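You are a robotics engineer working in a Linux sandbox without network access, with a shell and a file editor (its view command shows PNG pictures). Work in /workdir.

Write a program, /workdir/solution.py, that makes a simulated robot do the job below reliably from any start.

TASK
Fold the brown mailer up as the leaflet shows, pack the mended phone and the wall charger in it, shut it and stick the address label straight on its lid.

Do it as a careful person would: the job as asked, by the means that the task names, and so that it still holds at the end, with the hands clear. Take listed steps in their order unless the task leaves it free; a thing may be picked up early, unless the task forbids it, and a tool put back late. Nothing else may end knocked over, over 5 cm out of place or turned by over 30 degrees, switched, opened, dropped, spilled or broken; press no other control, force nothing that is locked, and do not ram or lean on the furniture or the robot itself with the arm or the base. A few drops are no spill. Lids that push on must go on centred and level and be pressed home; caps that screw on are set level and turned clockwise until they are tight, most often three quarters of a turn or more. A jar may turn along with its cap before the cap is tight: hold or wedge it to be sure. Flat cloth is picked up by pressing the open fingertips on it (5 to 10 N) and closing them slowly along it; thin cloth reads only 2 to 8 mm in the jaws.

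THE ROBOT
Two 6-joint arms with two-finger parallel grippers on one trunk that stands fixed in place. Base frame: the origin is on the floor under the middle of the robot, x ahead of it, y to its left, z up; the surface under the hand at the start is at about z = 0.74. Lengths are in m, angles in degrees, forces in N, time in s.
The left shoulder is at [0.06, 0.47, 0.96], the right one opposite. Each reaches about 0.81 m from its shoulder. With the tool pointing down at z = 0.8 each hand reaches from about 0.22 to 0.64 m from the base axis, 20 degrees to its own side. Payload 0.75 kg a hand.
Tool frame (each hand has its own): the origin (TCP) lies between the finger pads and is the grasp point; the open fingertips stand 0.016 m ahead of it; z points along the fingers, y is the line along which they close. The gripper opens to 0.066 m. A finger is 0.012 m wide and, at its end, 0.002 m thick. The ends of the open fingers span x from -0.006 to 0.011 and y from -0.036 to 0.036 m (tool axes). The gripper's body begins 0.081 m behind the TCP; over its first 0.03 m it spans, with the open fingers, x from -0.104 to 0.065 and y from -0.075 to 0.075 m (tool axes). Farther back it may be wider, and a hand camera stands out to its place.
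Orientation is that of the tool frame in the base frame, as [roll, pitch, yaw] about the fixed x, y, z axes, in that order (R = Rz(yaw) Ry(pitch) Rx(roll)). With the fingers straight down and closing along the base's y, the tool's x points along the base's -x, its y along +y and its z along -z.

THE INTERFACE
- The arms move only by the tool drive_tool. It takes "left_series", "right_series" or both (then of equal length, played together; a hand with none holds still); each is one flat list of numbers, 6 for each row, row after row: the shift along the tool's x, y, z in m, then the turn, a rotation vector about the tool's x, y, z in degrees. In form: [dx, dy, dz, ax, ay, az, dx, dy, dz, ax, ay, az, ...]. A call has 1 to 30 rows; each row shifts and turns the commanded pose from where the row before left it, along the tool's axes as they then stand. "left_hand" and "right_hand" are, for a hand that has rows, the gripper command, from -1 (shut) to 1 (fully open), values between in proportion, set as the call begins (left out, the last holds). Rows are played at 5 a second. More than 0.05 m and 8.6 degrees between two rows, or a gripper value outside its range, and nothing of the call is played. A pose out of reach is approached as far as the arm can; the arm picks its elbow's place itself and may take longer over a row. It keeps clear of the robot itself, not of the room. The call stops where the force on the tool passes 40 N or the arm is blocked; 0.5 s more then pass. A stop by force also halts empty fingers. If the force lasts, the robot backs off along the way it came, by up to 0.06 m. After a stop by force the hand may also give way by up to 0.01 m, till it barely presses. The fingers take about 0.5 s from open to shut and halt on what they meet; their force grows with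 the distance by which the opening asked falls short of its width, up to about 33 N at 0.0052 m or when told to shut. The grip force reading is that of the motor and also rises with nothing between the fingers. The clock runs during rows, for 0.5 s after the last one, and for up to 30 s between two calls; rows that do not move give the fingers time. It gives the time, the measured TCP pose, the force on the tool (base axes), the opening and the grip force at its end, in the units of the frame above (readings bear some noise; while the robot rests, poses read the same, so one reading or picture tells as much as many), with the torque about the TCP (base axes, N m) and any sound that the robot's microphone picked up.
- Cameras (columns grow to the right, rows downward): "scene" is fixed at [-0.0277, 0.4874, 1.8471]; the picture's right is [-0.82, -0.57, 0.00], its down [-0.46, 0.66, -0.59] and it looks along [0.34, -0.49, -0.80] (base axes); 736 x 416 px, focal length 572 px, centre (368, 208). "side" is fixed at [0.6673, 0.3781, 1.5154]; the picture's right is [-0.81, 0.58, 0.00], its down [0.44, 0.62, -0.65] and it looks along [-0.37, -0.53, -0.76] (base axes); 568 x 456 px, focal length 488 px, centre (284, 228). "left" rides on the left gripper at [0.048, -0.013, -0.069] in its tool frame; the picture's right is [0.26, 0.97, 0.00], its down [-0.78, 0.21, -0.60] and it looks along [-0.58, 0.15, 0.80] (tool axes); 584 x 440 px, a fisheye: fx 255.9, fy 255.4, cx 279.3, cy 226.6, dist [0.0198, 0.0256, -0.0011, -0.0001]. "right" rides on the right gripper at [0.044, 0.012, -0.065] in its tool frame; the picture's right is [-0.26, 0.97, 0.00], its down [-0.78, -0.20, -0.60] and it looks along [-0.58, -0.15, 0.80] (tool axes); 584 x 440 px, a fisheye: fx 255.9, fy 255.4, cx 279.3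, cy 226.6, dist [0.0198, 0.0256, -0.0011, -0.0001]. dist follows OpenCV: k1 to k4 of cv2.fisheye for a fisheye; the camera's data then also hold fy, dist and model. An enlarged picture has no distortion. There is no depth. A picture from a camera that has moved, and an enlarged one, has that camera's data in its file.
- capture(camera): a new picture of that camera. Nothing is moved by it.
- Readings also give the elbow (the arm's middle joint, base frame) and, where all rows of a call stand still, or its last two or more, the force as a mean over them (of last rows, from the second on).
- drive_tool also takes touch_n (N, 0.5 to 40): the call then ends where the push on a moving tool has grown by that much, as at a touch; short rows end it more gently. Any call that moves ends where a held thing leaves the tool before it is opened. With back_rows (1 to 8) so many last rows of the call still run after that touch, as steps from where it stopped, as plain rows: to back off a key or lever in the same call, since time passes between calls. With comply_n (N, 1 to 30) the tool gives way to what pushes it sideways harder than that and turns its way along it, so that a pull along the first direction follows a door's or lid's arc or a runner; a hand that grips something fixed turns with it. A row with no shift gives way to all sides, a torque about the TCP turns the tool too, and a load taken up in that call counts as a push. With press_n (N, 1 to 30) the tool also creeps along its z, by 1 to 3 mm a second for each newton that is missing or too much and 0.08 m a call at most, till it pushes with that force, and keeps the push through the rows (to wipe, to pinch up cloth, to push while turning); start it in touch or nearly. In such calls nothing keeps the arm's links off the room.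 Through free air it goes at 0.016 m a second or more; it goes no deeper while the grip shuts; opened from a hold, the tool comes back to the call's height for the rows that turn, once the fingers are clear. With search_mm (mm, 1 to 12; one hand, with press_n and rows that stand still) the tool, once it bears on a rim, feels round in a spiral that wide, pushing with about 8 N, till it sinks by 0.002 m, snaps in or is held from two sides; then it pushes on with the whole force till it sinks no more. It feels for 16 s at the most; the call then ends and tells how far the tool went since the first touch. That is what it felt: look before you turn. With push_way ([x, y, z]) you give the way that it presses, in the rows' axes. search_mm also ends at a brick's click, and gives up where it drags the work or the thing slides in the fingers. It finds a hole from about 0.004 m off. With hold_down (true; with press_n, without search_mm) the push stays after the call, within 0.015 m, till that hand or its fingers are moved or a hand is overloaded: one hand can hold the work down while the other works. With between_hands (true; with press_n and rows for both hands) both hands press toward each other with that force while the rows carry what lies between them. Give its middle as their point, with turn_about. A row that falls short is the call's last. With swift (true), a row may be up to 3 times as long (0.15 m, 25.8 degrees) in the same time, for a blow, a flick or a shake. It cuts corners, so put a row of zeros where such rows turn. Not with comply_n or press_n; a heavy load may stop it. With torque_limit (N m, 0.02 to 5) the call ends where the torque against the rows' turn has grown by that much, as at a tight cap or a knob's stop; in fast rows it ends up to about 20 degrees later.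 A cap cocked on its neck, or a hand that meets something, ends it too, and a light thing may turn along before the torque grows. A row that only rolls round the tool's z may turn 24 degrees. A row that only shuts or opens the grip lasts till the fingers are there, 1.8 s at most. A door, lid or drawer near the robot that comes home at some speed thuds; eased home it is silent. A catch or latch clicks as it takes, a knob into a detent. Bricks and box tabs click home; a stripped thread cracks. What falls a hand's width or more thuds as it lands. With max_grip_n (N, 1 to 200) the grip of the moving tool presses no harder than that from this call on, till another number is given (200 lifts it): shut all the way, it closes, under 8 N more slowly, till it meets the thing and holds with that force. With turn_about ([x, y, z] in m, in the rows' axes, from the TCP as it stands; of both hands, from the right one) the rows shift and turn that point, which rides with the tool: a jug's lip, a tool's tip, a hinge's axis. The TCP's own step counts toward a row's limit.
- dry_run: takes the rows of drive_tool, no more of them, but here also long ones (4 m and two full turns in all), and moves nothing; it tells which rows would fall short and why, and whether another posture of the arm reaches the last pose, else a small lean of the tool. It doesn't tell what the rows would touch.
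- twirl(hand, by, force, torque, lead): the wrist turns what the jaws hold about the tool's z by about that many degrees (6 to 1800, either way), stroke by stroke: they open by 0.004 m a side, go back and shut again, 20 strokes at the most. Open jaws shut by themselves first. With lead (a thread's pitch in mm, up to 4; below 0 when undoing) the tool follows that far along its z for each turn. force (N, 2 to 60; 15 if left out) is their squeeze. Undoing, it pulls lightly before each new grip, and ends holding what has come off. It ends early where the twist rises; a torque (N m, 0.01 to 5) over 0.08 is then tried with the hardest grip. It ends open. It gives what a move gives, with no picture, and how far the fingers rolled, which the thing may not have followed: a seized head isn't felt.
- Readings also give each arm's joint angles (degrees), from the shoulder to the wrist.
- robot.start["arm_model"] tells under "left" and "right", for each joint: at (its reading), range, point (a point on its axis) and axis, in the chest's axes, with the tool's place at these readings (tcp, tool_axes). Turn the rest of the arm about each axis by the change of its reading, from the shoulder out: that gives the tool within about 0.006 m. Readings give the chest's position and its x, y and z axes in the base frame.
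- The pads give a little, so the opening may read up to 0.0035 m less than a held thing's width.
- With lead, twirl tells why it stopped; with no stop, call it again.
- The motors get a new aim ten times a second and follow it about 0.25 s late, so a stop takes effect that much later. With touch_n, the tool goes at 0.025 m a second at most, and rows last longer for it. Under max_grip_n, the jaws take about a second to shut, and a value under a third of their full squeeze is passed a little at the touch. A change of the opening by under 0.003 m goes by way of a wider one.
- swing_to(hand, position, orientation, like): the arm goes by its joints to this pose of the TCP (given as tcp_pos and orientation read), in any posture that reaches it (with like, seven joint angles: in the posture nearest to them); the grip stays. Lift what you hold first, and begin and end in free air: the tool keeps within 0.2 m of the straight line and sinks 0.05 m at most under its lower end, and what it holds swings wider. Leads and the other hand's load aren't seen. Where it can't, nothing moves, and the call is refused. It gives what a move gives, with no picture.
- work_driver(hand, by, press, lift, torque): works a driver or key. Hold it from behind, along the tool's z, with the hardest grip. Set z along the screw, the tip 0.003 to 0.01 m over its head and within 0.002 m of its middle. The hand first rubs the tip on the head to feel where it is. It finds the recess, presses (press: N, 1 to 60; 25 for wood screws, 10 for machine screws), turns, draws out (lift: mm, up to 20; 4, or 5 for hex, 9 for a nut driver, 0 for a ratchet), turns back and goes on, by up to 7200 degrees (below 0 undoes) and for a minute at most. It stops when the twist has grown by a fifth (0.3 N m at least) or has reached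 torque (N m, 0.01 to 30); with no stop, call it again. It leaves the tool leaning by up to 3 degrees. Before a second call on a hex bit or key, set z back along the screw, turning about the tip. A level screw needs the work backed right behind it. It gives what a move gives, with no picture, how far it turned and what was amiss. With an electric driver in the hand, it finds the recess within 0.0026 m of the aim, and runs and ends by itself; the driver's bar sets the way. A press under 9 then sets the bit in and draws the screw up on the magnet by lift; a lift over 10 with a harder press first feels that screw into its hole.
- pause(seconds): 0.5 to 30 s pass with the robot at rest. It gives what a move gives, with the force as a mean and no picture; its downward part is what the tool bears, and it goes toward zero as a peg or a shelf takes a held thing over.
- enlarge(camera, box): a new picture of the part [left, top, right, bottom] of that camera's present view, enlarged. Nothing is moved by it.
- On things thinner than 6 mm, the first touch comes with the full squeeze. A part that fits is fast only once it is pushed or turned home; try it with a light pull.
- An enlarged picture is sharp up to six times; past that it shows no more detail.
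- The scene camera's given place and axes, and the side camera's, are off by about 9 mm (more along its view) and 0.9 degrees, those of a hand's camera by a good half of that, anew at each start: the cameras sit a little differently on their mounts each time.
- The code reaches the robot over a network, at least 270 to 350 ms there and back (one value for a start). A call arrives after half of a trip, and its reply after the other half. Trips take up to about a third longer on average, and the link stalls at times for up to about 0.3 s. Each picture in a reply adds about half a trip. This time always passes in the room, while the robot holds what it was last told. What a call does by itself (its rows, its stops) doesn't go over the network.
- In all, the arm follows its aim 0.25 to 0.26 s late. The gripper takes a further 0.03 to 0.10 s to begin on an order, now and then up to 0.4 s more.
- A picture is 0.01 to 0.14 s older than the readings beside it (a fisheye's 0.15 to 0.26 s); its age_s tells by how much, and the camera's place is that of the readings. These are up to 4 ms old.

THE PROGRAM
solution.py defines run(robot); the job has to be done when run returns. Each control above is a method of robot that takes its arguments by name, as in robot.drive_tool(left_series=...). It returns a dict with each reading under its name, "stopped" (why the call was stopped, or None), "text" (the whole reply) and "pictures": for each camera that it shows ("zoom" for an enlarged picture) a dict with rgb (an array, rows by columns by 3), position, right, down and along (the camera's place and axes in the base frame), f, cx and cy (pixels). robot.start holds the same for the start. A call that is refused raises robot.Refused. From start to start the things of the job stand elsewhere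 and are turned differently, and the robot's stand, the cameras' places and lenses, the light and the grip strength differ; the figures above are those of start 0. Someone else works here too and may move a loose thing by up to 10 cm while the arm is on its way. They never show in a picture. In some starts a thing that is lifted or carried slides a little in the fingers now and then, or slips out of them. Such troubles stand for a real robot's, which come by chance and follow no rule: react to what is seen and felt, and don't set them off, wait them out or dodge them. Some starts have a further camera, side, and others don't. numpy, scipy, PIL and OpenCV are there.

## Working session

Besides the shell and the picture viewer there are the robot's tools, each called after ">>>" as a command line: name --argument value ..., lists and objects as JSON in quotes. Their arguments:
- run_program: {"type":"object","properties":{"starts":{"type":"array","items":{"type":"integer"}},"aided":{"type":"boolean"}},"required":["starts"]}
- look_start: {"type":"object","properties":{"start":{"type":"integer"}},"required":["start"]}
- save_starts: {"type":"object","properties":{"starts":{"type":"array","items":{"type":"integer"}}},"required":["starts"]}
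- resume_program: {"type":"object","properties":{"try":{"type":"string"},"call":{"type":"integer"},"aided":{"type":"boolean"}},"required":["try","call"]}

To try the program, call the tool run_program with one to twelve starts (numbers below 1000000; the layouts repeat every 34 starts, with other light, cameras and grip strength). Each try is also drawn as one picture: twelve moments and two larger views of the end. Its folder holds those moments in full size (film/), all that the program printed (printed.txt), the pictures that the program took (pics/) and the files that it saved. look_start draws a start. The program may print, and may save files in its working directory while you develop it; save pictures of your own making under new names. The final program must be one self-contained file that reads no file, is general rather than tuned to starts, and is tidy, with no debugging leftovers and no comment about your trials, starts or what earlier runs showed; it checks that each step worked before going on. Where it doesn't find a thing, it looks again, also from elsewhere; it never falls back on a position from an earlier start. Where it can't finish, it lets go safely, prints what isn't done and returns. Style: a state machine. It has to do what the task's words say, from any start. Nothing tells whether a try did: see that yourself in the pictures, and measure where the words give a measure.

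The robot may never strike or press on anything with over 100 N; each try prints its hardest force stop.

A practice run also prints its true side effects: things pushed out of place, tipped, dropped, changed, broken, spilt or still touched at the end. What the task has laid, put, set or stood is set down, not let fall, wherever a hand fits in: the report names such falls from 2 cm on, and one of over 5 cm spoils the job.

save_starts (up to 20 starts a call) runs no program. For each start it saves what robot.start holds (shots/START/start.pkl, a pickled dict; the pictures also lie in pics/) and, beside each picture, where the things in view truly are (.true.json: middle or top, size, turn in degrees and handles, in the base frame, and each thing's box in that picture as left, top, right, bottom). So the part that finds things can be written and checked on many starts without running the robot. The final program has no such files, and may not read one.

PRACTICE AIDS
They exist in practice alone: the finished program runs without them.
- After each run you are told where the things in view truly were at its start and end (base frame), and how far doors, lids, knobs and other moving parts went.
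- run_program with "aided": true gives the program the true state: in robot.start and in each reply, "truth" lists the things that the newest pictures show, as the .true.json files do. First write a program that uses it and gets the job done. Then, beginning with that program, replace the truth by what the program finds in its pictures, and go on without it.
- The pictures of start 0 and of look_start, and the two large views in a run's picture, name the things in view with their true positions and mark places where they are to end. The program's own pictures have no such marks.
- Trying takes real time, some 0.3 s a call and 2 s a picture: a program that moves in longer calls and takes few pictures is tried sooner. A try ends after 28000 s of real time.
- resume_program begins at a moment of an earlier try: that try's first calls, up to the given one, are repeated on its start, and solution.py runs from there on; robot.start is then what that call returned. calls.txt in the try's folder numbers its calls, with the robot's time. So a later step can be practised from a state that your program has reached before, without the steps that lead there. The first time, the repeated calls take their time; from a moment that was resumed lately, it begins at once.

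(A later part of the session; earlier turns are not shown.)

```bash
cd /workdir; cat src/base.py src/motion.py src/dev5.py src/truth5.py src/run5.py mk.sh
```

```text
from collections import Counter, namedtuple

import cv2
import numpy as np
from scipy import ndimage
from scipy.optimize import least_squares
from scipy.spatial import cKDTree
from scipy.spatial.transform import Rotation

SIDES = ('left', 'right')
BOTH = SIDES[::-1]
OTHER = {'left': 'right', 'right': 'left'}
SIGN = {'left': -1, 'right': 1}
TABLE = 0.74
UP = np.array([0., 0., 1.])


class Trouble(Exception):
    """A step did not work out."""


class Slipped(Trouble):
    """What a hand held has left it."""


    """Things have been rearranged, so the step has to begin anew."""


# ---------------------------------------------------------------- geometry

def unit(v):
    v = np.asarray(v, float)
    return v / np.linalg.norm(v)


def pose(p=(0, 0, 0), R=np.eye(3)):
    T = np.eye(4)
    T[:3, :3], T[:3, 3] = R, p
    return T


def inv(T):
    return pose(-T[:3, :3].T @ T[:3, 3], T[:3, :3].T)


def on_table(x, y, yaw, z=0.):
    return pose([x, y, TABLE + z], rot([0, 0, np.radians(yaw)]))


def where(T):
    """x, y and yaw of a pose on the table."""
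    return np.array([T[0, 3], T[1, 3], np.degrees(np.arctan2(T[1, 0], T[0, 0]))])


def apply(T, X):
    return np.asarray(X, float) @ T[:3, :3].T + T[:3, 3]


def skew(a):
    return np.array([[0, -a[2], a[1]], [a[2], 0, -a[0]], [-a[1], a[0], 0]])


def rot(v):
    angle = np.linalg.norm(v)
    if angle < 1e-12:
        return np.eye(3)
    K = skew(np.asarray(v) / angle)
    return np.eye(3) + np.sin(angle) * K + (1 - np.cos(angle)) * K @ K


def rotv(R):
    w = np.array([R[2, 1] - R[1, 2], R[0, 2] - R[2, 0], R[1, 0] - R[0, 1]]) / 2
    sin, cos = np.linalg.norm(w), (np.trace(R) - 1) / 2
    if cos < -0.9:
        return Rotation.from_matrix(R).as_rotvec()
    return w if sin < 1e-9 else w * np.arctan2(sin, cos) / sin


def nudge(x):
    """The pose for a small shift and turn."""
    return pose(x[:3], rot(x[3:]))


def deviation(A, B):
    D = inv(A) @ B
    return np.r_[D[:3, 3], rotv(D[:3, :3])]


def axes(z, y):
    """The rotation with this z axis whose y axis is nearest to y."""
    z = unit(z)
    y = unit(np.asarray(y, float) - z * np.dot(y, z))
    return np.column_stack([np.cross(y, z), y, z])


def squared_up(M):
    u, _, v = np.linalg.svd(M)
    return u @ v


def between(A, B, f):
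    turn = rotv(A[:3, :3].T @ B[:3, :3])
    return pose(A[:3, 3] + f * (B[:3, 3] - A[:3, 3]), A[:3, :3] @ rot(f * turn))


def apart(A, B):
    """Distance in metres and angle in degrees between two poses."""
    return np.linalg.norm(A[:3, 3] - B[:3, 3]), np.degrees(np.linalg.norm(rotv(A[:3, :3].T @ B[:3, :3])))


def raised(T, mm):
    return pose([0, 0, mm / 1000]) @ T


def backed(T, mm):
    return T @ pose([0, 0, -mm / 1000])


def grid(*lines):
    return np.stack(np.meshgrid(*lines, indexing='ij'), -1).reshape(-1, len(lines))


def sind(a):
    return np.sin(np.radians(a))


def cosd(a):
    return np.cos(np.radians(a))


# ---------------------------------------------------------------- arms

JOINTS = [0, 1, 3, 4, 5, 6]                             # the third reading is no real joint
TIP = pose([0.003, 0, 0.016])                           # between the fingertips, from the TCP
OPEN = 0.066
GIVE = 1 / np.array([48., 265., 227., 11., 40., 10.])   # radians per N m of outer load
SAG = np.radians([0, .2, .19, 1.2, .5, 2])              # radians per N m of the arm's weight
LAG = np.radians([.27, .1, .15, .14, .17, .3])          # by friction
LOAD_LAG = np.radians([0, .115, .125, 0, 0, 0])         # by friction, per N m


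class Chain:
    """Kinematics of one arm, from its joints to the point between its fingertips."""

    def __init__(self, model, chest):
        self.q0 = np.radians(model['at'])[JOINTS]
        self.limits = np.radians(model['range'])[JOINTS]
        self.points = np.array(model['point'])[JOINTS] + chest
        self.axes = np.array([unit(model['axis'][j]) for j in JOINTS])
        self.end = pose(np.array(model['tcp']) + chest, squared_up(np.array(model['tool_axes']).T)) @ TIP
        self.K = np.array([skew(a) for a in self.axes])
        self.K2 = self.K @ self.K

    def forward(self, q):
        """Pose, Jacobian and the places of the joints."""
        d = (q - self.q0)[:, None, None]
        turns = np.eye(3) + np.sin(d) * self.K + (1 - np.cos(d)) * self.K2
        R, t, A, P = np.eye(3), np.zeros(3), np.zeros((6, 3)), np.zeros((6, 3))
        for i in range(6):
            A[i], P[i] = R @ self.axes[i], R @ self.points[i] + t
            R = R @ turns[i]
            t = P[i] - R @ self.points[i]
        T = pose(t, R) @ self.end
        return T, np.vstack([np.cross(A, T[:3, 3] - P).T, A.T]), P

    def inverse(self, T, q):
        """Joints near q for a pose, and by how much they miss it."""
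        for _ in range(40):
            F, J, _ = self.forward(q)
            e = np.r_[T[:3, 3] - F[:3, 3], rotv(T[:3, :3] @ F[:3, :3].T)]
            if np.abs(e).max() < 2e-5:
                break
            d = np.linalg.solve(J.T @ J + 1e-5 * np.eye(6), J.T @ e)
            q = np.clip(q + d / max(1, np.abs(d).max() / 0.3), *self.limits.T)
        return q, np.linalg.norm(e[:3]) + 0.1 * np.linalg.norm(e[3:])

    def postures(self, T):
        """Joints for many poses at once, with the elbow up and the wrist bent the usual way; NaN out of reach."""
        shoulder, elbow, wrist = self.points[[1, 2, 4]]
        upper, fore = np.linalg.norm(elbow - shoulder), np.linalg.norm(wrist - elbow)
        reach = np.vstack([wrist, (T @ inv(self.end) @ [*wrist, 1])[:, :3]]) - shoulder
        r = np.linalg.norm(reach, axis=1)
        opposite = lambda a, b, c: np.arccos(np.clip((a * a + b * b - c * c) / (2 * a * b), -1, 1))
        swing = np.arctan2(reach[:, 1], reach[:, 0]) * self.axes[0, 2]
        d = np.column_stack([swing, -np.arcsin(reach[:, 2] / r) - opposite(upper, r, fore), -opposite(upper, fore, r)])
        d = d[1:] - d[0]
        arm = Rotation.from_rotvec(d[:, :1] * self.axes[0]) * Rotation.from_rotvec((d[:, 1:2] + d[:, 2:]) * self.axes[1])
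        frame = axes(np.cross(self.axes[3], self.axes[4]), self.axes[4])
        straight = rot(-self.q0[4] * self.axes[4])
        hand = frame.T @ arm.inv().as_matrix() @ T[:, :3, :3] @ (straight @ self.end[:3, :3]).T @ frame
        roll, spin = np.arctan2(hand[:, 1, 0], -hand[:, 2, 0]), np.arctan2(hand[:, 0, 1], hand[:, 0, 2])
        spin = spin * np.sign(straight @ self.axes[5] @ self.axes[3])
        q = self.q0 + np.column_stack([d, roll, np.arccos(np.clip(hand[:, 0, 0], -1, 1)) - self.q0[4], spin])
        q = (q + np.pi) % (2 * np.pi) - np.pi
        return np.where(r[1:, None] < upper + fore, q, np.nan)

    def weight(self, q):
        """Rough torque of the arm's own weight on each joint."""
        T, J, P = self.forward(q)
        masses = ((0.8, (P[1] + P[2]) / 2, 1), (0.7, (P[2] + P[4]) / 2, 2), (0.6, apply(T, [-0.02, 0, -0.125]), 5))
        return sum(np.einsum('ij,ij->i', J[3:].T, np.cross(p - P, -9.81 * m * UP)) * (np.arange(6) <= last)
                   for m, p, last in masses)


class Arm:
    """One arm: where it truly is, and what to command so that its soft, sticky joints get somewhere."""

    def __init__(self, side, start):
        self.side = side
        self.chain = Chain(start['arm_model'][side], np.array(start['chest position']))
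        self.offset, self.base = np.zeros(6), np.eye(4)
        self.way, self.trim, self.force = np.zeros(6), np.zeros(6), np.zeros(3)
        self.command, self.grip, self.load = None, OPEN, None
        self.read(start)
        self.aim = self.q

    def read(self, reply):
        R = Rotation.from_euler('xyz', reply[self.side + '_orientation'], degrees=True).as_matrix()
        self.measured = pose(reply[self.side + '_tcp_pos'], R)
        T = self.measured @ TIP
        q = np.radians(reply[self.side + '_joint angles'])[JOINTS]
        F, J, _ = self.chain.forward(q)
        weight = np.repeat([10., 1.], 3)
        e, J = np.r_[T[:3, 3] - F[:3, 3], rotv(R @ F[:3, :3].T)] * weight, J * weight[:, None]
        self.q = q + np.linalg.solve(J.T @ J + np.eye(6), J.T @ e)
        self.gap = reply[self.side + '_finger_gap']
        self.squeeze = reply[self.side + '_finger_force']

    def true(self, q):
        return self.base @ self.chain.forward(q + self.offset)[0]

    @property
    def T(self):
        return self.true(self.q)

    @property
    def goal(self):
        return self.true(self.aim)

    def balls(self):
        """Balls that cover the arm and its hand: centres and radii."""
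        _, shoulder, elbow, _, wrist, _ = self.chain.forward(self.q + self.offset)[2]
        links = np.vstack([np.linspace(a, b, 12) for a, b in ((shoulder - 0.1 * UP, shoulder), (shoulder, elbow), (elbow, wrist))])
        hand = hand_points(self.T, self.gap)
        radii = np.repeat([0.085, 0.058, 0.042, 0.01, 0.015], [12, 12, 12, 2 * len(FINGER_POINTS), len(PALM_POINTS)])
        return np.column_stack([np.vstack([links, hand]), radii])

    def solve(self, T, near=None):
        q, miss = self.chain.inverse(inv(self.base) @ T, (self.aim if near is None else near) + self.offset)
        q = q - self.offset
        inside = np.all(np.abs(q - self.chain.limits.mean(1)) < np.ptp(self.chain.limits, axis=1) / 2 - 0.05)
        return q if miss < 5e-4 and inside else None

    def posture(self, T):
        """Joints for a pose, with the wrist bent the usual way; None if there are none."""
        q = self.chain.postures((inv(self.base) @ T)[None])[0] - self.offset
        return self.solve(T, q) if q[4] > 0.12 else None

    def ease(self, T):
        """For many poses, how many degrees the joints stay from their limits and from a straight elbow or wrist."""
        q = self.chain.postures(inv(self.base) @ T) - self.offset
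        low, high = self.chain.limits.T
        spare = np.column_stack([q - low, high - q, (q[:, 2] - 0.3) / 2, q[:, 4] - 0.1, (high[5] - np.abs(q[:, 5])) / 2.5])
        return np.nan_to_num(np.degrees(spare.min(1)), nan=-90)

    def along(self, path):
        aims = [self.aim]
        for T in path:
            aims.append(self.solve(T, aims[-1]))
            if aims[-1] is None:
                raise Trouble(f'the {self.side} hand cannot reach {np.round(T[:3, 3], 3)}')
        return aims[1:]

    def drive(self, q, force):
        """Joint command under which the arm comes to rest at q while it pushes with a force."""
        weight, load = self.chain.weight(q), -self.chain.forward(q)[1][:3].T @ force
        return q - SAG * weight - GIVE * load + self.way * (LAG + LOAD_LAG * np.abs(weight)) + self.trim


class Hands:
    """Moves both arms through true poses of their fingertips."""

    def __init__(self, robot):
        self.robot = robot
        self.arm = {side: Arm(side, robot.start) for side in SIDES}
        self.clicks = 0

    def take(self, reply):
        if 'left_tcp_pos' in reply:
            for arm in self.arm.values():
                arm.read(reply)
        self.clicks += any('sound' in key and 'click' in str(value) for key, value in reply.items())
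        return reply

    def swing(self, side, q):
        """Go by the joints; this also makes the robot's commanded pose known."""
        arm = self.arm[side]
        arm.way, arm.trim, arm.force = np.zeros(6), np.zeros(6), np.zeros(3)
        command = arm.drive(q, arm.force)
        T = arm.chain.forward(command)[0] @ inv(TIP)
        self.take(self.robot.swing_to(
            hand=side, position=T[:3, 3].tolist(), like=np.insert(np.degrees(command), 2, 0).tolist(),
            orientation=Rotation.from_matrix(T[:3, :3]).as_euler('xyz', degrees=True).tolist()))
        arm.command, arm.aim = T, q

    def go(self, ways, step=0.03, turn=7., grip=None, force=None, **options):
        """Lead hands together, each through its poses; step and turn are the most per row."""
        ways = {s: w if isinstance(w, list) else [w] for s, w in ways.items()}
        for side in list(grip or ()) + list(force or ()):
            ways.setdefault(side, [self.arm[side].goal])
        legs = max(len(w) for w in ways.values())
        ways = {s: [self.arm[s].goal] + w + w[-1:] * (legs - len(w)) for s, w in ways.items()}
        paths = {s: [] for s in ways}
        for i in range(legs):
            n = max(np.divide(apart(w[i], w[i + 1]), (step, turn)).max() for w in ways.values())
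            n = max(1, int(np.ceil(n - 1e-6)))
            for s, w in ways.items():
                paths[s] += [between(w[i], w[i + 1], (k + 1) / n) for k in range(n)]
        return self.lead({s: self.arm[s].along(path) for s, path in paths.items()}, grip, force, **options)

    def lead(self, aims, grip=None, force=None, free=False, wait=0, sliding=False, **options):
        """Lead the hands through joint angles; a new force to push with comes on by degrees."""
        commands = {s: [] for s in aims}
        for s, path in aims.items():
            arm = self.arm[s]
            push = np.array((force or {}).get(s, arm.force), float)
            before = arm.q if free else arm.aim
            arm.trim = arm.trim * (not free)
            for k, q in enumerate(path):
                arm.way = np.clip(arm.way + (q - before) / np.radians(0.06), -1, 1)
                driven, before = arm.drive(q, arm.force + (push - arm.force) * (k + 1) / len(path)), q
                commands[s].append(arm.chain.forward(driven)[0] @ inv(TIP))
            arm.aim, arm.force = path[-1], push
        for s, gap in (grip or {}).items():
            self.arm[s].grip = gap
            options[s + '_hand'] = float(np.clip(2 * gap / OPEN - 1, -1, 1))
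            options.setdefault('max_grip_n', 200)
        for _ in range(4):
            try:
                return self.play(commands, wait, options)
            except Slipped:
                if not sliding:
                    raise
                commands = {s: c[-1:] for s, c in commands.items()}
                for s in aims:
                    self.arm[s].aim = aims[s][-1]

    def play(self, commands, wait, options):
        rows = {s: [] for s in commands}
        for targets in zip(*commands.values()):
            starts = [self.arm[s].command for s in commands]
            n = int(max(np.divide(apart(A, B), (0.0495, 8.5)).max() for A, B in zip(starts, targets))) + 1
            for s, A, B in zip(commands, starts, targets):
                for k in range(n):
                    D = inv(between(A, B, k / n)) @ between(A, B, (k + 1) / n)
                    rows[s] += D[:3, 3].tolist() + np.degrees(rotv(D[:3, :3])).tolist()
                self.arm[s].command = B
        rows = {s: r + [0.] * 6 * wait for s, r in rows.items()}
        for i in range(0, max(map(len, rows.values())), 180):
            self.drive({s: r[i:i + 180] for s, r in rows.items()}, options)

    def drive(self, rows, options):
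        reply = self.take(self.robot.drive_tool(**{s + '_series': r for s, r in rows.items()}, **options))
        why = reply['stopped'] or next((f'{k}: {v}' for k, v in reply.items() if 'out of reach' in k), None)
        if why:
            for side in rows:
                self.swing(side, self.arm[side].q)
            raise (Slipped if 'left the tool' in why else Trouble)(why)

    def close(self, side, gap, most=200, wait=2):
        """Set a hand's opening while it stands still."""
        self.arm[side].grip, self.arm[side].load = gap, None
        try:
            self.drive({side: [0.] * 6 * wait}, {side + '_hand': 2 * gap / OPEN - 1, 'max_grip_n': most})
        except Slipped:
            pass
        return self.arm[side].gap

    def error(self, side):
        return self.arm[side].goal[:3, 3] - self.arm[side].T[:3, 3]

    def settle(self, *sides, within=0.001, tries=3):
        """Correct what is left between the hands and their goals."""
        for _ in range(tries):
            off = [s for s in sides if np.linalg.norm(self.error(s)) > within]
            if not off:
                break
            for s in off:
                arm = self.arm[s]
                if np.linalg.norm(self.error(s)) > 0.015:
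                    raise Trouble(f'something is in the way of the {s} hand')
                miss = arm.aim - arm.q
                miss = miss * (np.abs(miss) > np.radians(0.03))
                same = miss * arm.way > 0
                arm.trim = arm.trim + np.where(same, 0.9, 0.3) * miss
                arm.way = np.where(miss == 0, arm.way / 2, np.clip(arm.way * same + miss / np.radians(0.12), -1, 1))
            self.go({s: self.arm[s].goal for s in off})


import pickle,zlib,time,traceback,sys
np.set_printoptions(precision=1,suppress=True,linewidth=170)
_out=[]; _print=print
def print(*a): _out.append(' '.join(str(x) for x in a))
SHORT={'back wall':'back','front wall':'front','tuck flap':'tuck','lid':'lid'}
for _n in SIDES: SHORT.update({_n+' '+a:_n+' '+b for a,b in (('outer wall','outer'),('wall top','top'),('inner wall','inner'),('front ear','front ear'),('back ear','back ear'),('lid wing','wing'))})
LONG={'phone':'mended phone','charger':'wall charger','label':'address label'}
def abbr(k): return k.replace('left ','L').replace('right ','R').replace('front ear','fear').replace('back ear','bear')
class Spy:
    def __init__(s,robot):
        s.r=robot; s.start=robot.start; s.Refused=robot.Refused; s.truth={}; s.when={}; s.n=0; s.t=0; s.note(robot.start); s.snaps={}; s.looks=[]; s.log=[]
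        if 'arm_model' not in s.start: s.start={**s.start,**pickle.loads(zlib.decompress(RESUME[2]))}
    def note(s,r):
        for t in r.get('truth') or []: n=t['name'].replace('brown mailer ',''); s.truth[n]=t; s.when[n]=s.n
        if 't' in r: s.t=r['t']
        for k in r:
            if 'sound' in k or 'heard' in k: print(f'  #{s.n} SOUND',r[k])
        if r.get('stopped'): print(f'  #{s.n} STOP',r['stopped'][:90])
    def __getattr__(s,n):
        def f(**k):
            r=getattr(s.r,n)(**k); s.n+=1; s.note(r); s.log.append((s.n,n,k,{a:b for a,b in r.items() if a not in('pictures','text','truth')})); return r
        return f
    def ang(s,since=-1): return {SHORT[k]:v['now'] for k,v in s.truth.items() if k in SHORT and s.when[k]>=since}
    def box(s):
        m=s.truth['brown mailer']; A=[];Bp=[]; last=max(s.when[n] for n in s.truth if n in SHORT or n=='brown mailer')
        for n,t in s.truth.items():
            if s.when[n]<last: continue
            sg=-1 if 'left' in n else 1; n=n.replace('left ','').replace('right ','')
            c={'outer wall':(88.3,0),'back wall':(0,51.5),'front wall':(0,-51.5)}.get(n)
            if c: A.append((sg*c[0]/1000,c[1]/1000)); Bp.append(t['pivot'][:2])
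            if n=='brown mailer': A.append((0,0)); Bp.append(t['centre'][:2])
        if len(A)<3: return on_table(*m['centre'][:2],m['yaw'])
        A=np.array(A)@[1,1j];Bp=np.array(Bp)@[1,1j]; a=np.angle(np.sum((Bp-Bp.mean())*np.conj(A-A.mean()))); t=Bp.mean()-A.mean()*np.exp(1j*a)
        return on_table(t.real,t.imag,np.degrees(a))
    def thing(s,n): t=s.truth[LONG[n]]; return on_table(*t['centre'][:2],t['yaw'])
_Job=Job
class Job(_Job):
    def __init__(s,robot):
        _Job.__init__(s,robot); s.D=np.eye(4); s.shown={}; s.now='survey'
        if RESUME:
            d=pickle.loads(zlib.decompress(RESUME[1])); robot.n=RESUME[0]; robot.truth=d.pop('truth'); robot.when=dict.fromkeys(robot.truth,0); robot.note(robot.start)
            for h,a in d.pop('arms').items(): s.arm[h].__dict__.update(a)
            things=d.pop('things'); s.__dict__.update(d); s.room=Room(*s.relief,things)
        s.aided=bool(robot.truth)
    def snap(s):
        if s.room: s.robot.snaps[s.robot.n]=zlib.compress(pickle.dumps({**{k:v for k,v in s.__dict__.items() if k not in ('arm','robot','room','cameras')},'truth':s.robot.truth,'things':s.room.things,
            'arms':{h:{k:v for k,v in a.__dict__.items() if k!='chain'} for h,a in s.arm.items()}}))
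    def picture(s,name,data):
        p=_Job.picture(s,name,data); p.n=s.robot.n; p.meta={k:v for k,v in data.items() if k!='rgb'}; return p
    def keep(s,kind,P,**k):
        r=s.robot; t={'box':s.D@r.box(),'folds':r.ang(),'fresh':list(r.ang(P[0].n)),'things':{n:r.truth.get(l) for n,l in LONG.items()},'D':s.D,'tilt':r.truth['brown mailer']['tilt']} if s.aided else None
        r.looks.append(dict(kind=kind,state=s.now,pics=[(p.n,p.name,p.q,p.T,np.float32(p.balls),p.meta) for p in P],box=s.box,folds=dict(s.folds),truth=t,holder=s.holder,
            things=dict(s.room.things) if s.room else {},hands={h:(a.T,a.gap) for h,a in s.arm.items()},**k))
    def calibrate(s,P):
        n=_Job.calibrate(s,P)
        if s.aided: s.D=s.box@inv(s.robot.box())
        print('cal',n,s.trusted,(where(s.box)-where(inv(s.D)@s.box))*[1e3,1e3,1]); s.keep('cal',P); return n
    def st(s,tag='',*hs):
        o=''; r=s.robot; s.snap()
        for h in hs or SIDES:
            a=s.arm[h]; g=(inv(s.box)@a.goal)[:3,3]*1000; p=(inv(s.box)@a.T)[:3,3]*1000
            o+=f" {h[0]} {p[0]:.0f},{p[1]:.0f},{p[2]:.0f} e({p[0]-g[0]:.0f},{p[1]-g[1]:.0f},{p[2]-g[2]:.0f}) g{a.gap*1000:.1f}/{a.squeeze:.0f}"
        print(f" #{r.n} {abbr(tag)}{o}",s.news())
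    def news(s):
        if not s.aided: return ''
        r=s.robot; D=where(inv(s.box)@s.D@r.box())*[1e3,1e3,1]; tilt=r.truth['brown mailer']['tilt']; new={k:v for k,v in r.ang().items() if abs(v-s.shown.get(k,0))>2}; s.shown.update(new)
        return (f"box({D[0]:.0f},{D[1]:.0f},{D[2]:.0f}{',t%d'%tilt if tilt else ''}) " if abs(D).max()>1.5 or tilt else '')+' '.join(f"{abbr(k)}={v:.0f}" for k,v in new.items())
    def look(s,*creases,near=None):
        P=s.pictures_of(card_points(s.box,s.folds)); s.keep('look',P,creases=creases,near=near); n=s.news()
        if n: print(f'  #{s.robot.n} look',n)
        s.box=s.D@s.robot.box(); s.folds.update(s.robot.ang(P[0].n))
    def find_all(s,P):
        th={n:s.D@s.robot.thing(n) for n in LONG}; th['feeder']=th['label']@pose([0,.045,0]); return th
    def find(s,name,near=None):
        P=s.pictures_of(apply(s.room.things[name],footprint(name))+SIZES[name]*UP); s.keep('find',P,name=name,near=near)
        T=s.room.things[name]=s.D@s.robot.thing(name)
        if name=='label': s.room.things['feeder']=T@pose([0,.045,0])
        return T
    def label_in_hand(s,grip):
        P=s.pictures_of(apply(s.box@LABEL_SPOT,footprint('label'))); s.keep('inhand',P,grip=grip); t=s.robot.truth['address label']
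        print('inhand',apply(inv(s.arm['left'].T@label_in_fingers(grip))@s.D,t['centre'])*1000,t['yaw']-where(inv(s.D)@s.box)[2]); return np.eye(4)
    def check_label(s):
        P=s.pictures_of(apply(s.box@LABEL_SPOT,footprint('label'))); s.keep('stuck',P); t=s.robot.truth['address label']
        print('label',apply(inv(s.robot.box()),t['centre'])*1000,t['yaw']-where(s.robot.box())[2],t['size'])
    def check_packed(s,name,T):
        P=s.pictures_of(apply(T,footprint(name))); s.keep('packed',P,name=name,T=T); t=s.robot.truth[LONG[name]]
        print('packed',apply(inv(s.robot.box()),t['centre'])*1000,round(t['yaw']-where(s.robot.box())[2]),t['tilt'])
def _wrap(name):
    f=getattr(Job,name)
    def g(s):
        if name!='recover': s.now=name; s.snap(); print(f'== #{s.robot.n} t{s.robot.t:.0f} {name}')
        if name==STOP: raise SystemExit
        try: return f(s)
        except (Trouble,s.robot.Refused) as e: print('  !!',[(x.name,x.lineno) for x in traceback.extract_tb(e.__traceback__)][1:4],s.news()); raise
    setattr(Job,name,g)
for _n in 'survey clear_table raise_front crease_back stand_front stand_back fold_ears fold_sides fold_wings fold_tuck pack shut stick_label press_label recover'.split(): _wrap(_n)
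if RESUME: Job.survey=lambda s:START or s.now
_Room=Room.__init__
def _room(s,table,heights,things): _Room(s,table,heights,things); JOBS[-1].relief=table,np.float16(heights)
Room.__init__=_room; JOBS=[]; _ji=Job.__init__
def _jinit(s,robot): JOBS.append(s); _ji(s,robot)
Job.__init__=_jinit; _run=run
def run(robot):
    robot=Spy(robot)
    try: _run(robot); print(f'== #{robot.n} t{robot.t:.0f} end',{abbr(k):round(v) for k,v in robot.ang().items()})
    except SystemExit: pass
    except Exception: print([(f.name,f.lineno) for f in traceback.extract_tb(sys.exc_info()[2])][1:],repr(sys.exc_info()[1])[:200])
    finally:
        keep={k:v for k,v in robot.start.items() if k in('arm_model','chest position')}; keep['pictures']={c:{**v,'rgb':v['rgb']*0} for c,v in JOBS[-1].cameras.items()}
        pickle.dump((robot.log,robot.looks),open('log.pkl','wb')); pickle.dump((robot.snaps,zlib.compress(pickle.dumps(keep))),open('snaps.pkl','wb')); open('out.txt','w').write('\n'.join(_out)+'\n')
# sh mk.sh truth|eyes STOP [RUN CALL [START]]
cd /workdir
python3 - "$2" "$3" "$4" "$5" <<'P' > /tmp/resume.py
import sys,glob,pickle
print('STOP=%r; START=%r'%(sys.argv[1],sys.argv[4]))
if sys.argv[2]:
    n=int(sys.argv[3]); snaps,keep=pickle.load(open(glob.glob('runs/'+sys.argv[2]+'*')[0]+'/snaps.pkl','rb')); print('RESUME=',(n,snaps[n],keep))
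else: print('RESUME=None')
P
cd src; cat base.py motion.py shape.py card.py room.py eyes.py $(ls track.py things.py 2>/dev/null) poses.py bench.py sight.py plan.py job.py /tmp/resume.py dev5.py ${1}5.py run5.py > ../solution.py; cd ..; python3 -m py_compile solution.py
```

```bash
cd /workdir; for k in 9 22 25; do echo == $k; cat runs/072_start$k/out.txt | cut -c1-190 | head -48; done
```

```text
== 9
== #0 t0 survey
cal 11 ['scene', 'side'] [-3.6 -0.4 -0. ]
== #58 t106 clear_table
== #58 t106 raise_front
room ('right', -60) [ 312.5  -60.  -125. ] 11
  #85 look box(-2,3,8) 
room ('right', 25) [ 350.  -40. -135.] 9
  #107 look box(5,-1,3) 
room ('right', -25) None 9
 #120 squeezed r -25,-87,-0 e(0,-2,0) g54.8/12 box(-0,-3,0) 
  !! [('raise_front', 1517)] box(-1,6,3) 
raise_front: the front wall has slipped
  #129 look box(-1,6,3) 
== #129 t222 raise_front
room ('right', -25) [ 325. -120. -135.] 16
  #157 look box(-8,0,-0) 
room ('right', 25) [ 350.  -40. -135.] 9
  #181 look box(1,3,0) 
 #194 squeezed r 21,-90,-0 e(-4,-6,0) g49.0/10 box(1,-4,-0) 
 #196 turned r 28,-66,18 e(3,1,-3) g42.3/0 box(2,9,3) 
 #199 squeezed r 24,-76,1 e(-1,9,-1) g49.4/5 box(1,10,3) 
  !! [('raise_front', 1517)] box(1,13,3) 
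raise_front: the front wall has slipped
  #208 look box(1,13,3) 
== #208 t332 raise_front
room ('right', -25) [ 325. -120. -135.] 16
  #236 look box(-9,-1,0) 
room ('right', 25) [ 350.  -40. -135.] 9
  #260 look box(0,5,0) 
 #272 squeezed r 26,-86,-0 e(1,-2,0) g56.2/12 box(-0,-4,0) 
  !! [('raise_front', 1517)] box(-2,7,3) 
raise_front: the front wall has slipped
  #281 look box(-3,7,3) 
== #281 t426 raise_front
room ('right', -25) [ 325. -120. -135.] 16
  #309 look box(-9,-1,1) 
room ('right', 25) [ 350.  -40. -135.] 9
  #333 look box(0,3,1) 
 #345 squeezed r 24,-87,-0 e(-1,-3,0) g53.0/14 box(0,-3,-0) 
 #347 turned r 28,-68,18 e(3,0,-4) g42.2/0 box(-0,4,2) 
 #350 squeezed r 26,-79,1 e(1,6,-1) g52.7/8 box(-0,5,2) 
  !! [('raise_front', 1517)] box(-0,7,3) 
raise_front: the front wall has slipped
  #359 look box(-0,7,3) 
== #359 t535 raise_front
room ('right', -25) [ 325. -120. -135.] 16
  #387 look box(-9,1,-0) 
room ('right', 25) [ 350.  -40. -135.] 9
== 22
== #0 t0 survey
cal 11 ['scene', 'side'] [-4.6  1.7  0.1]
== #58 t101 clear_table
fetch charger [ 525.8 -124.8   90.1] [-36. -12.   0.] 16
== #68 t142 clear_table
aside charger [   0.4   -0.3 -180. ] 0.10633513020017007 0.01406540656804825
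== #89 t180 clear_table
== #89 t180 raise_front
room ('right', 25) [ 350.   -0. -135.] 10
  #115 look box(5,-7,8) 
room ('right', 25) [ 350.  -20. -135.] 6
  #137 look box(-3,0,2) 
 #149 squeezed r 22,-86,-0 e(-3,-2,0) g56.1/16 box(0,-4,-0) 
  !! [('raise_front', 1516), ('close', 375), ('drive', 369)] box(0,5,2) 
raise_front: right hand out of reach, approached as far as the arm can: row 1 (row 1: the arm can't take that pose from this posture; short by 0.0 m and 4.0 degrees)
  #159 look box(0,6,2) 
== #159 t272 raise_front
room ('right', 25) [ 350.   -0. -135.] 10
  #185 look box(-1,-1,-2) 
 #196 squeezed r 24,-85,-0 e(-1,-1,0) g57.2/16 box(-0,-4,-0) 
  !! [('raise_front', 1516), ('close', 375), ('drive', 369)] box(2,10,3) 
raise_front: right hand out of reach, approached as far as the arm can: row 1 (row 1: the arm can't take that pose from this posture; short by 0.0 m and 3.0 degrees)
  #206 look box(2,10,3) 
== #206 t333 raise_front
room ('right', 25) None 6
 #222 squeezed r 26,-86,-0 e(1,-2,0) g54.1/14 box(0,-3,-0) 
  !! [('raise_front', 1516), ('close', 375), ('drive', 369)] box(0,6,3) 
raise_front: right hand out of reach, approached as far as the arm can: row 1 (row 1: the arm can't take that pose from this posture; short by 0.0 m and 4.0 degrees)
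  #232 look box(0,6,3) 
== #232 t368 raise_front
room ('right', 25) [ 350.   -0. -135.] 10
  #256 look box(-1,3,1) 
 #268 squeezed r 27,-88,-0 e(2,-3,0) g54.4/14 box(-0,-5,-0) 
  !! [('raise_front', 1516), ('close', 375), ('drive', 369)] box(-2,6,2) 
raise_front: right hand out of reach, approached as far as the arm can: row 1 (row 1: the arm can't take that pose from this posture; short by 0.0 m and 3.0 degrees)
  #278 look box(-2,5,2) 
== #278 t427 raise_front
room ('right', 25) [ 350.   -0. -135.] 10
  #302 look box(-1,3,2) 
 #314 squeezed r 27,-85,-0 e(2,-0,0) g56.7/15 box(0,-2,-0) 
  !! [('raise_front', 1516), ('close', 375), ('drive', 369)] box(-1,8,2) 
raise_front: right hand out of reach, approached as far as the arm can: row 1 (row 1: the arm can't take that pose from this posture; short by 0.0 m and 3.0 degrees)
  #324 look box(-1,8,2) 
== #324 t490 raise_front
room ('right', 25) [ 350.   -0. -135.] 10
  #348 look box(-1,2,2) 
 #360 squeezed r 23,-85,-0 e(-2,-0,0) g56.8/15 box(0,-3,-0) 
  !! [('raise_front', 1516), ('close', 375), ('drive', 369)] box(0,8,3) 
== 25
== #0 t0 survey
cal 11 ['scene', 'side'] [-2.   0.3 -0.3]
== #60 t102 clear_table
aside charger [ 0.3 -0.3  0. ] 0.12672546251561984 0.00828979854285717
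== #83 t165 clear_table
== #83 t165 raise_front
room ('left', 25) [350. -20. -45.] 6
  #107 look box(-4,0,-3) 
room ('left', 25) [350.  -0. -45.] 14
  #127 look box(4,-0,-0) 
 #137 squeezed l -22,-86,0 e(3,-2,1) g55.9/16 box(0,-5,-0) 
  !! [('raise_front', 1517)] box(1,9,-4) 
raise_front: the front wall has slipped
  #145 look box(2,9,-3) 
== #145 t250 raise_front
room ('left', 25) [350.  -0. -45.] 14
  #168 look box(5,1,-1) 
 #180 squeezed l -25,-88,0 e(0,-4,1) g53.4/12 box(-0,-5,0) 
  !! [('raise_front', 1517)] box(4,9,-4) 
raise_front: the front wall has slipped
  #188 look box(4,9,-4) 
== #188 t307 raise_front
room ('left', 25) [350.  -0. -45.] 14
  #210 look box(5,4,-2) 
room ('left', 25) [350.  -0. -45.] 14
  #230 look box(2,0,-1) 
 #242 squeezed l -25,-90,1 e(-0,-6,1) g49.5/11 box(-0,-5,0) 
 #244 turned l -28,-67,19 e(-3,0,-2) g41.8/0 box(1,6,-3) 
 #247 squeezed l -24,-78,1 e(1,6,-0) g50.3/6 box(3,6,-2) 
  !! [('raise_front', 1517)] box(4,11,-3) 
raise_front: the front wall has slipped
  #255 look box(5,12,-3) 
== #255 t406 raise_front
room ('left', 25) [350.  -0. -45.] 14
  #277 look box(5,3,-1) 
 #289 squeezed l -27,-88,1 e(-2,-4,1) g51.0/16 box(0,-4,0) 
 #291 turned l -29,-67,19 e(-4,1,-3) g42.3/0 box(3,6,-3) 
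 #294 squeezed l -26,-78,1 e(-1,6,-0) g50.4/7 box(4,5,-2) 
 #296 turned l -28,-63,18 e(-3,5,-4) g39.1/0 box(3,8,-3) 
 #299 squeezed l -25,-77,2 e(-0,7,0) g51.1/5 box(4,6,-3) 
  !! [('raise_front', 1517)] box(5,12,-3) 
raise_front: the front wall has slipped
  #307 look box(5,12,-3) 
== #307 t496 raise_front
room ('left', 25) [350.  -0. -45.] 14
  #329 look box(3,-0,-2) 
 #341 squeezed l -25,-88,1 e(0,-4,1) g50.1/13 box(0,-4,-0) 
 #343 turned l -26,-64,19 e(-1,3,-2) g41.9/0 box(3,8,-3) 
```

```bash
cd /workdir; cat src/shape.py src/room.py
```

```text
# ---------------------------------------------------------------- the gripper's shape

def block(x, y, back):
    return [(-1, 0, 0, -x[0]), (1, 0, 0, x[1]), (0, -1, 0, -y[0]), (0, 1, 0, y[1]), (0, 0, 1, -back[0]), (0, 0, -1, back[1])]


def solid(planes):
    planes = np.array(planes, float)
    return planes / np.linalg.norm(planes[:, :3], axis=1)[:, None] * [1, 1, 1, 0.001]


FINGER = solid(block((-23, 30), (0, 27), (0, 87)) + [(0, 1, .47, 2), (1, 0, .35, 5), (-1, 0, .35, 5)])
PALM_BLOCKS = [((-23, 30), (-77, 77), (87, 110)), ((-116, -68), (-24, 24), (107, 150)), ((33, 60), (-35, 35), (82, 110)),
               ((-70, 36), (-36, 36), (110, 240))]
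PALM = [solid(block(*b)) for b in PALM_BLOCKS]


def lattice(*spans, step):
    """Points on the faces of a block."""
    X = grid(*[np.linspace(a, b, int(np.ceil((b - a) / step)) + 1) for a, b in spans])
    return X[((X == X.min(0)) | (X == X.max(0))).any(1)]


STAND_FRONT, STAND_TOP = 0.18, 0.862     # the robot keeps its hands ahead of the one or above the other
STAND_BALLS = grid([0.11, 0.145], np.arange(-0.6, 0.6, 0.025), [0.828], [0.03])
PALM_POINTS = np.vstack([lattice(*b, step=20) for b in PALM_BLOCKS]) * [.001, .001, -.001]
FINGER_POINTS = np.array([(x * min(5 + .35 * d, 26), y * min(2 + .47 * d, 27), -d)
                          for d in (4, 16, 28, 40, 52, 64, 76) for x in (-1, 1) for y in (0, 1)]) / 1000
FINGERTIPS = np.array([[0, 0.035, 0], [0, -0.035, 0]])


def hand_points(T, gap):
    finger = FINGER_POINTS + [0, gap / 2, 0]
    return apply(T, np.vstack([finger, finger * [1, -1, 1], PALM_POINTS]))


def hand_distance(T, gap, X, fingers=True):
    """Roughly how far each point is from a gripper at pose T."""
    L = apply(inv(T), X)
    parts = [(L, part) for part in PALM]
    if fingers:
        parts.append((np.column_stack([L[:, 0], np.abs(L[:, 1]) - gap / 2, L[:, 2]]), FINGER))
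    return np.min([(Y @ part[:, :3].T - part[:, 3]).max(1) for Y, part in parts], axis=0)

# ---------------------------------------------------------------- the room on the table

SIZES = {'phone': np.array([0.112, 0.049, 0.016]), 'charger': np.array([0.069, 0.035, 0.018]),
         'label': np.array([0.052, 0.074, 0.075]), 'feeder': np.array([0.12, 0.118, 0.075])}
CELL = 0.004
MAP_X, MAP_Y, MAP_Z = np.arange(0.06, 0.9, CELL), np.arange(-0.64, 0.64, CELL), np.arange(CELL / 2, 0.32, CELL)


def signed_distance(solid):
    return np.float32(ndimage.distance_transform_edt(~solid) - ndimage.distance_transform_edt(solid) + solid - 0.5) * CELL


def look_up(field, X):
    cells = np.rint((X - [MAP_X[0], MAP_Y[0], TABLE + MAP_Z[0]]) / CELL).astype(np.int32)
    return field[tuple(cells[..., i].clip(0, n - 1) for i, n in enumerate(field.shape))]


def block_distance(T, size, X):
    """How far points are from a block that stands on the table at pose T."""
    d = np.abs(apply(inv(T), X) - size * UP / 2) - size / 2
    return np.linalg.norm(d.clip(0), axis=-1) + d.max(-1).clip(max=0)


class Room:
    """The table's outline, the heights of what stands on it for good, and the loose things."""

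    def __init__(self, table, heights, things):
        self.table, self.things = signed_distance(~table), things
        self.field = signed_distance(heights[..., None] > MAP_Z)

    def support(self, X):
        """How far points are from the table's edge, on its inner side."""
        return look_up(self.table, X)

    def clearance(self, X, but=()):
        d = look_up(self.field, X)
        for name, T in self.things.items():
            if name not in but:
                near = (np.abs(X[..., 0] - T[0, 3]) < 0.12) & (np.abs(X[..., 1] - T[1, 3]) < 0.12)
                d[near] = np.minimum(d[near], block_distance(T, SIZES[name], X[near]))
        return d


def carried(frames, X):
    """The points X as each of many frames carries them."""
    return np.float32(X) @ np.float32(frames[:, :3, :3]).transpose(0, 2, 1) + np.float32(frames[:, None, :3, 3])


def frames_at(places):
    frames = np.tile(pose([0, 0, TABLE]), (len(places), 1, 1))
    frames[:, :2, 3], frames[:, :3, :3] = places[:, :2], Rotation.from_euler('z', places[:, 2:], degrees=True).as_matrix()
    return frames
```

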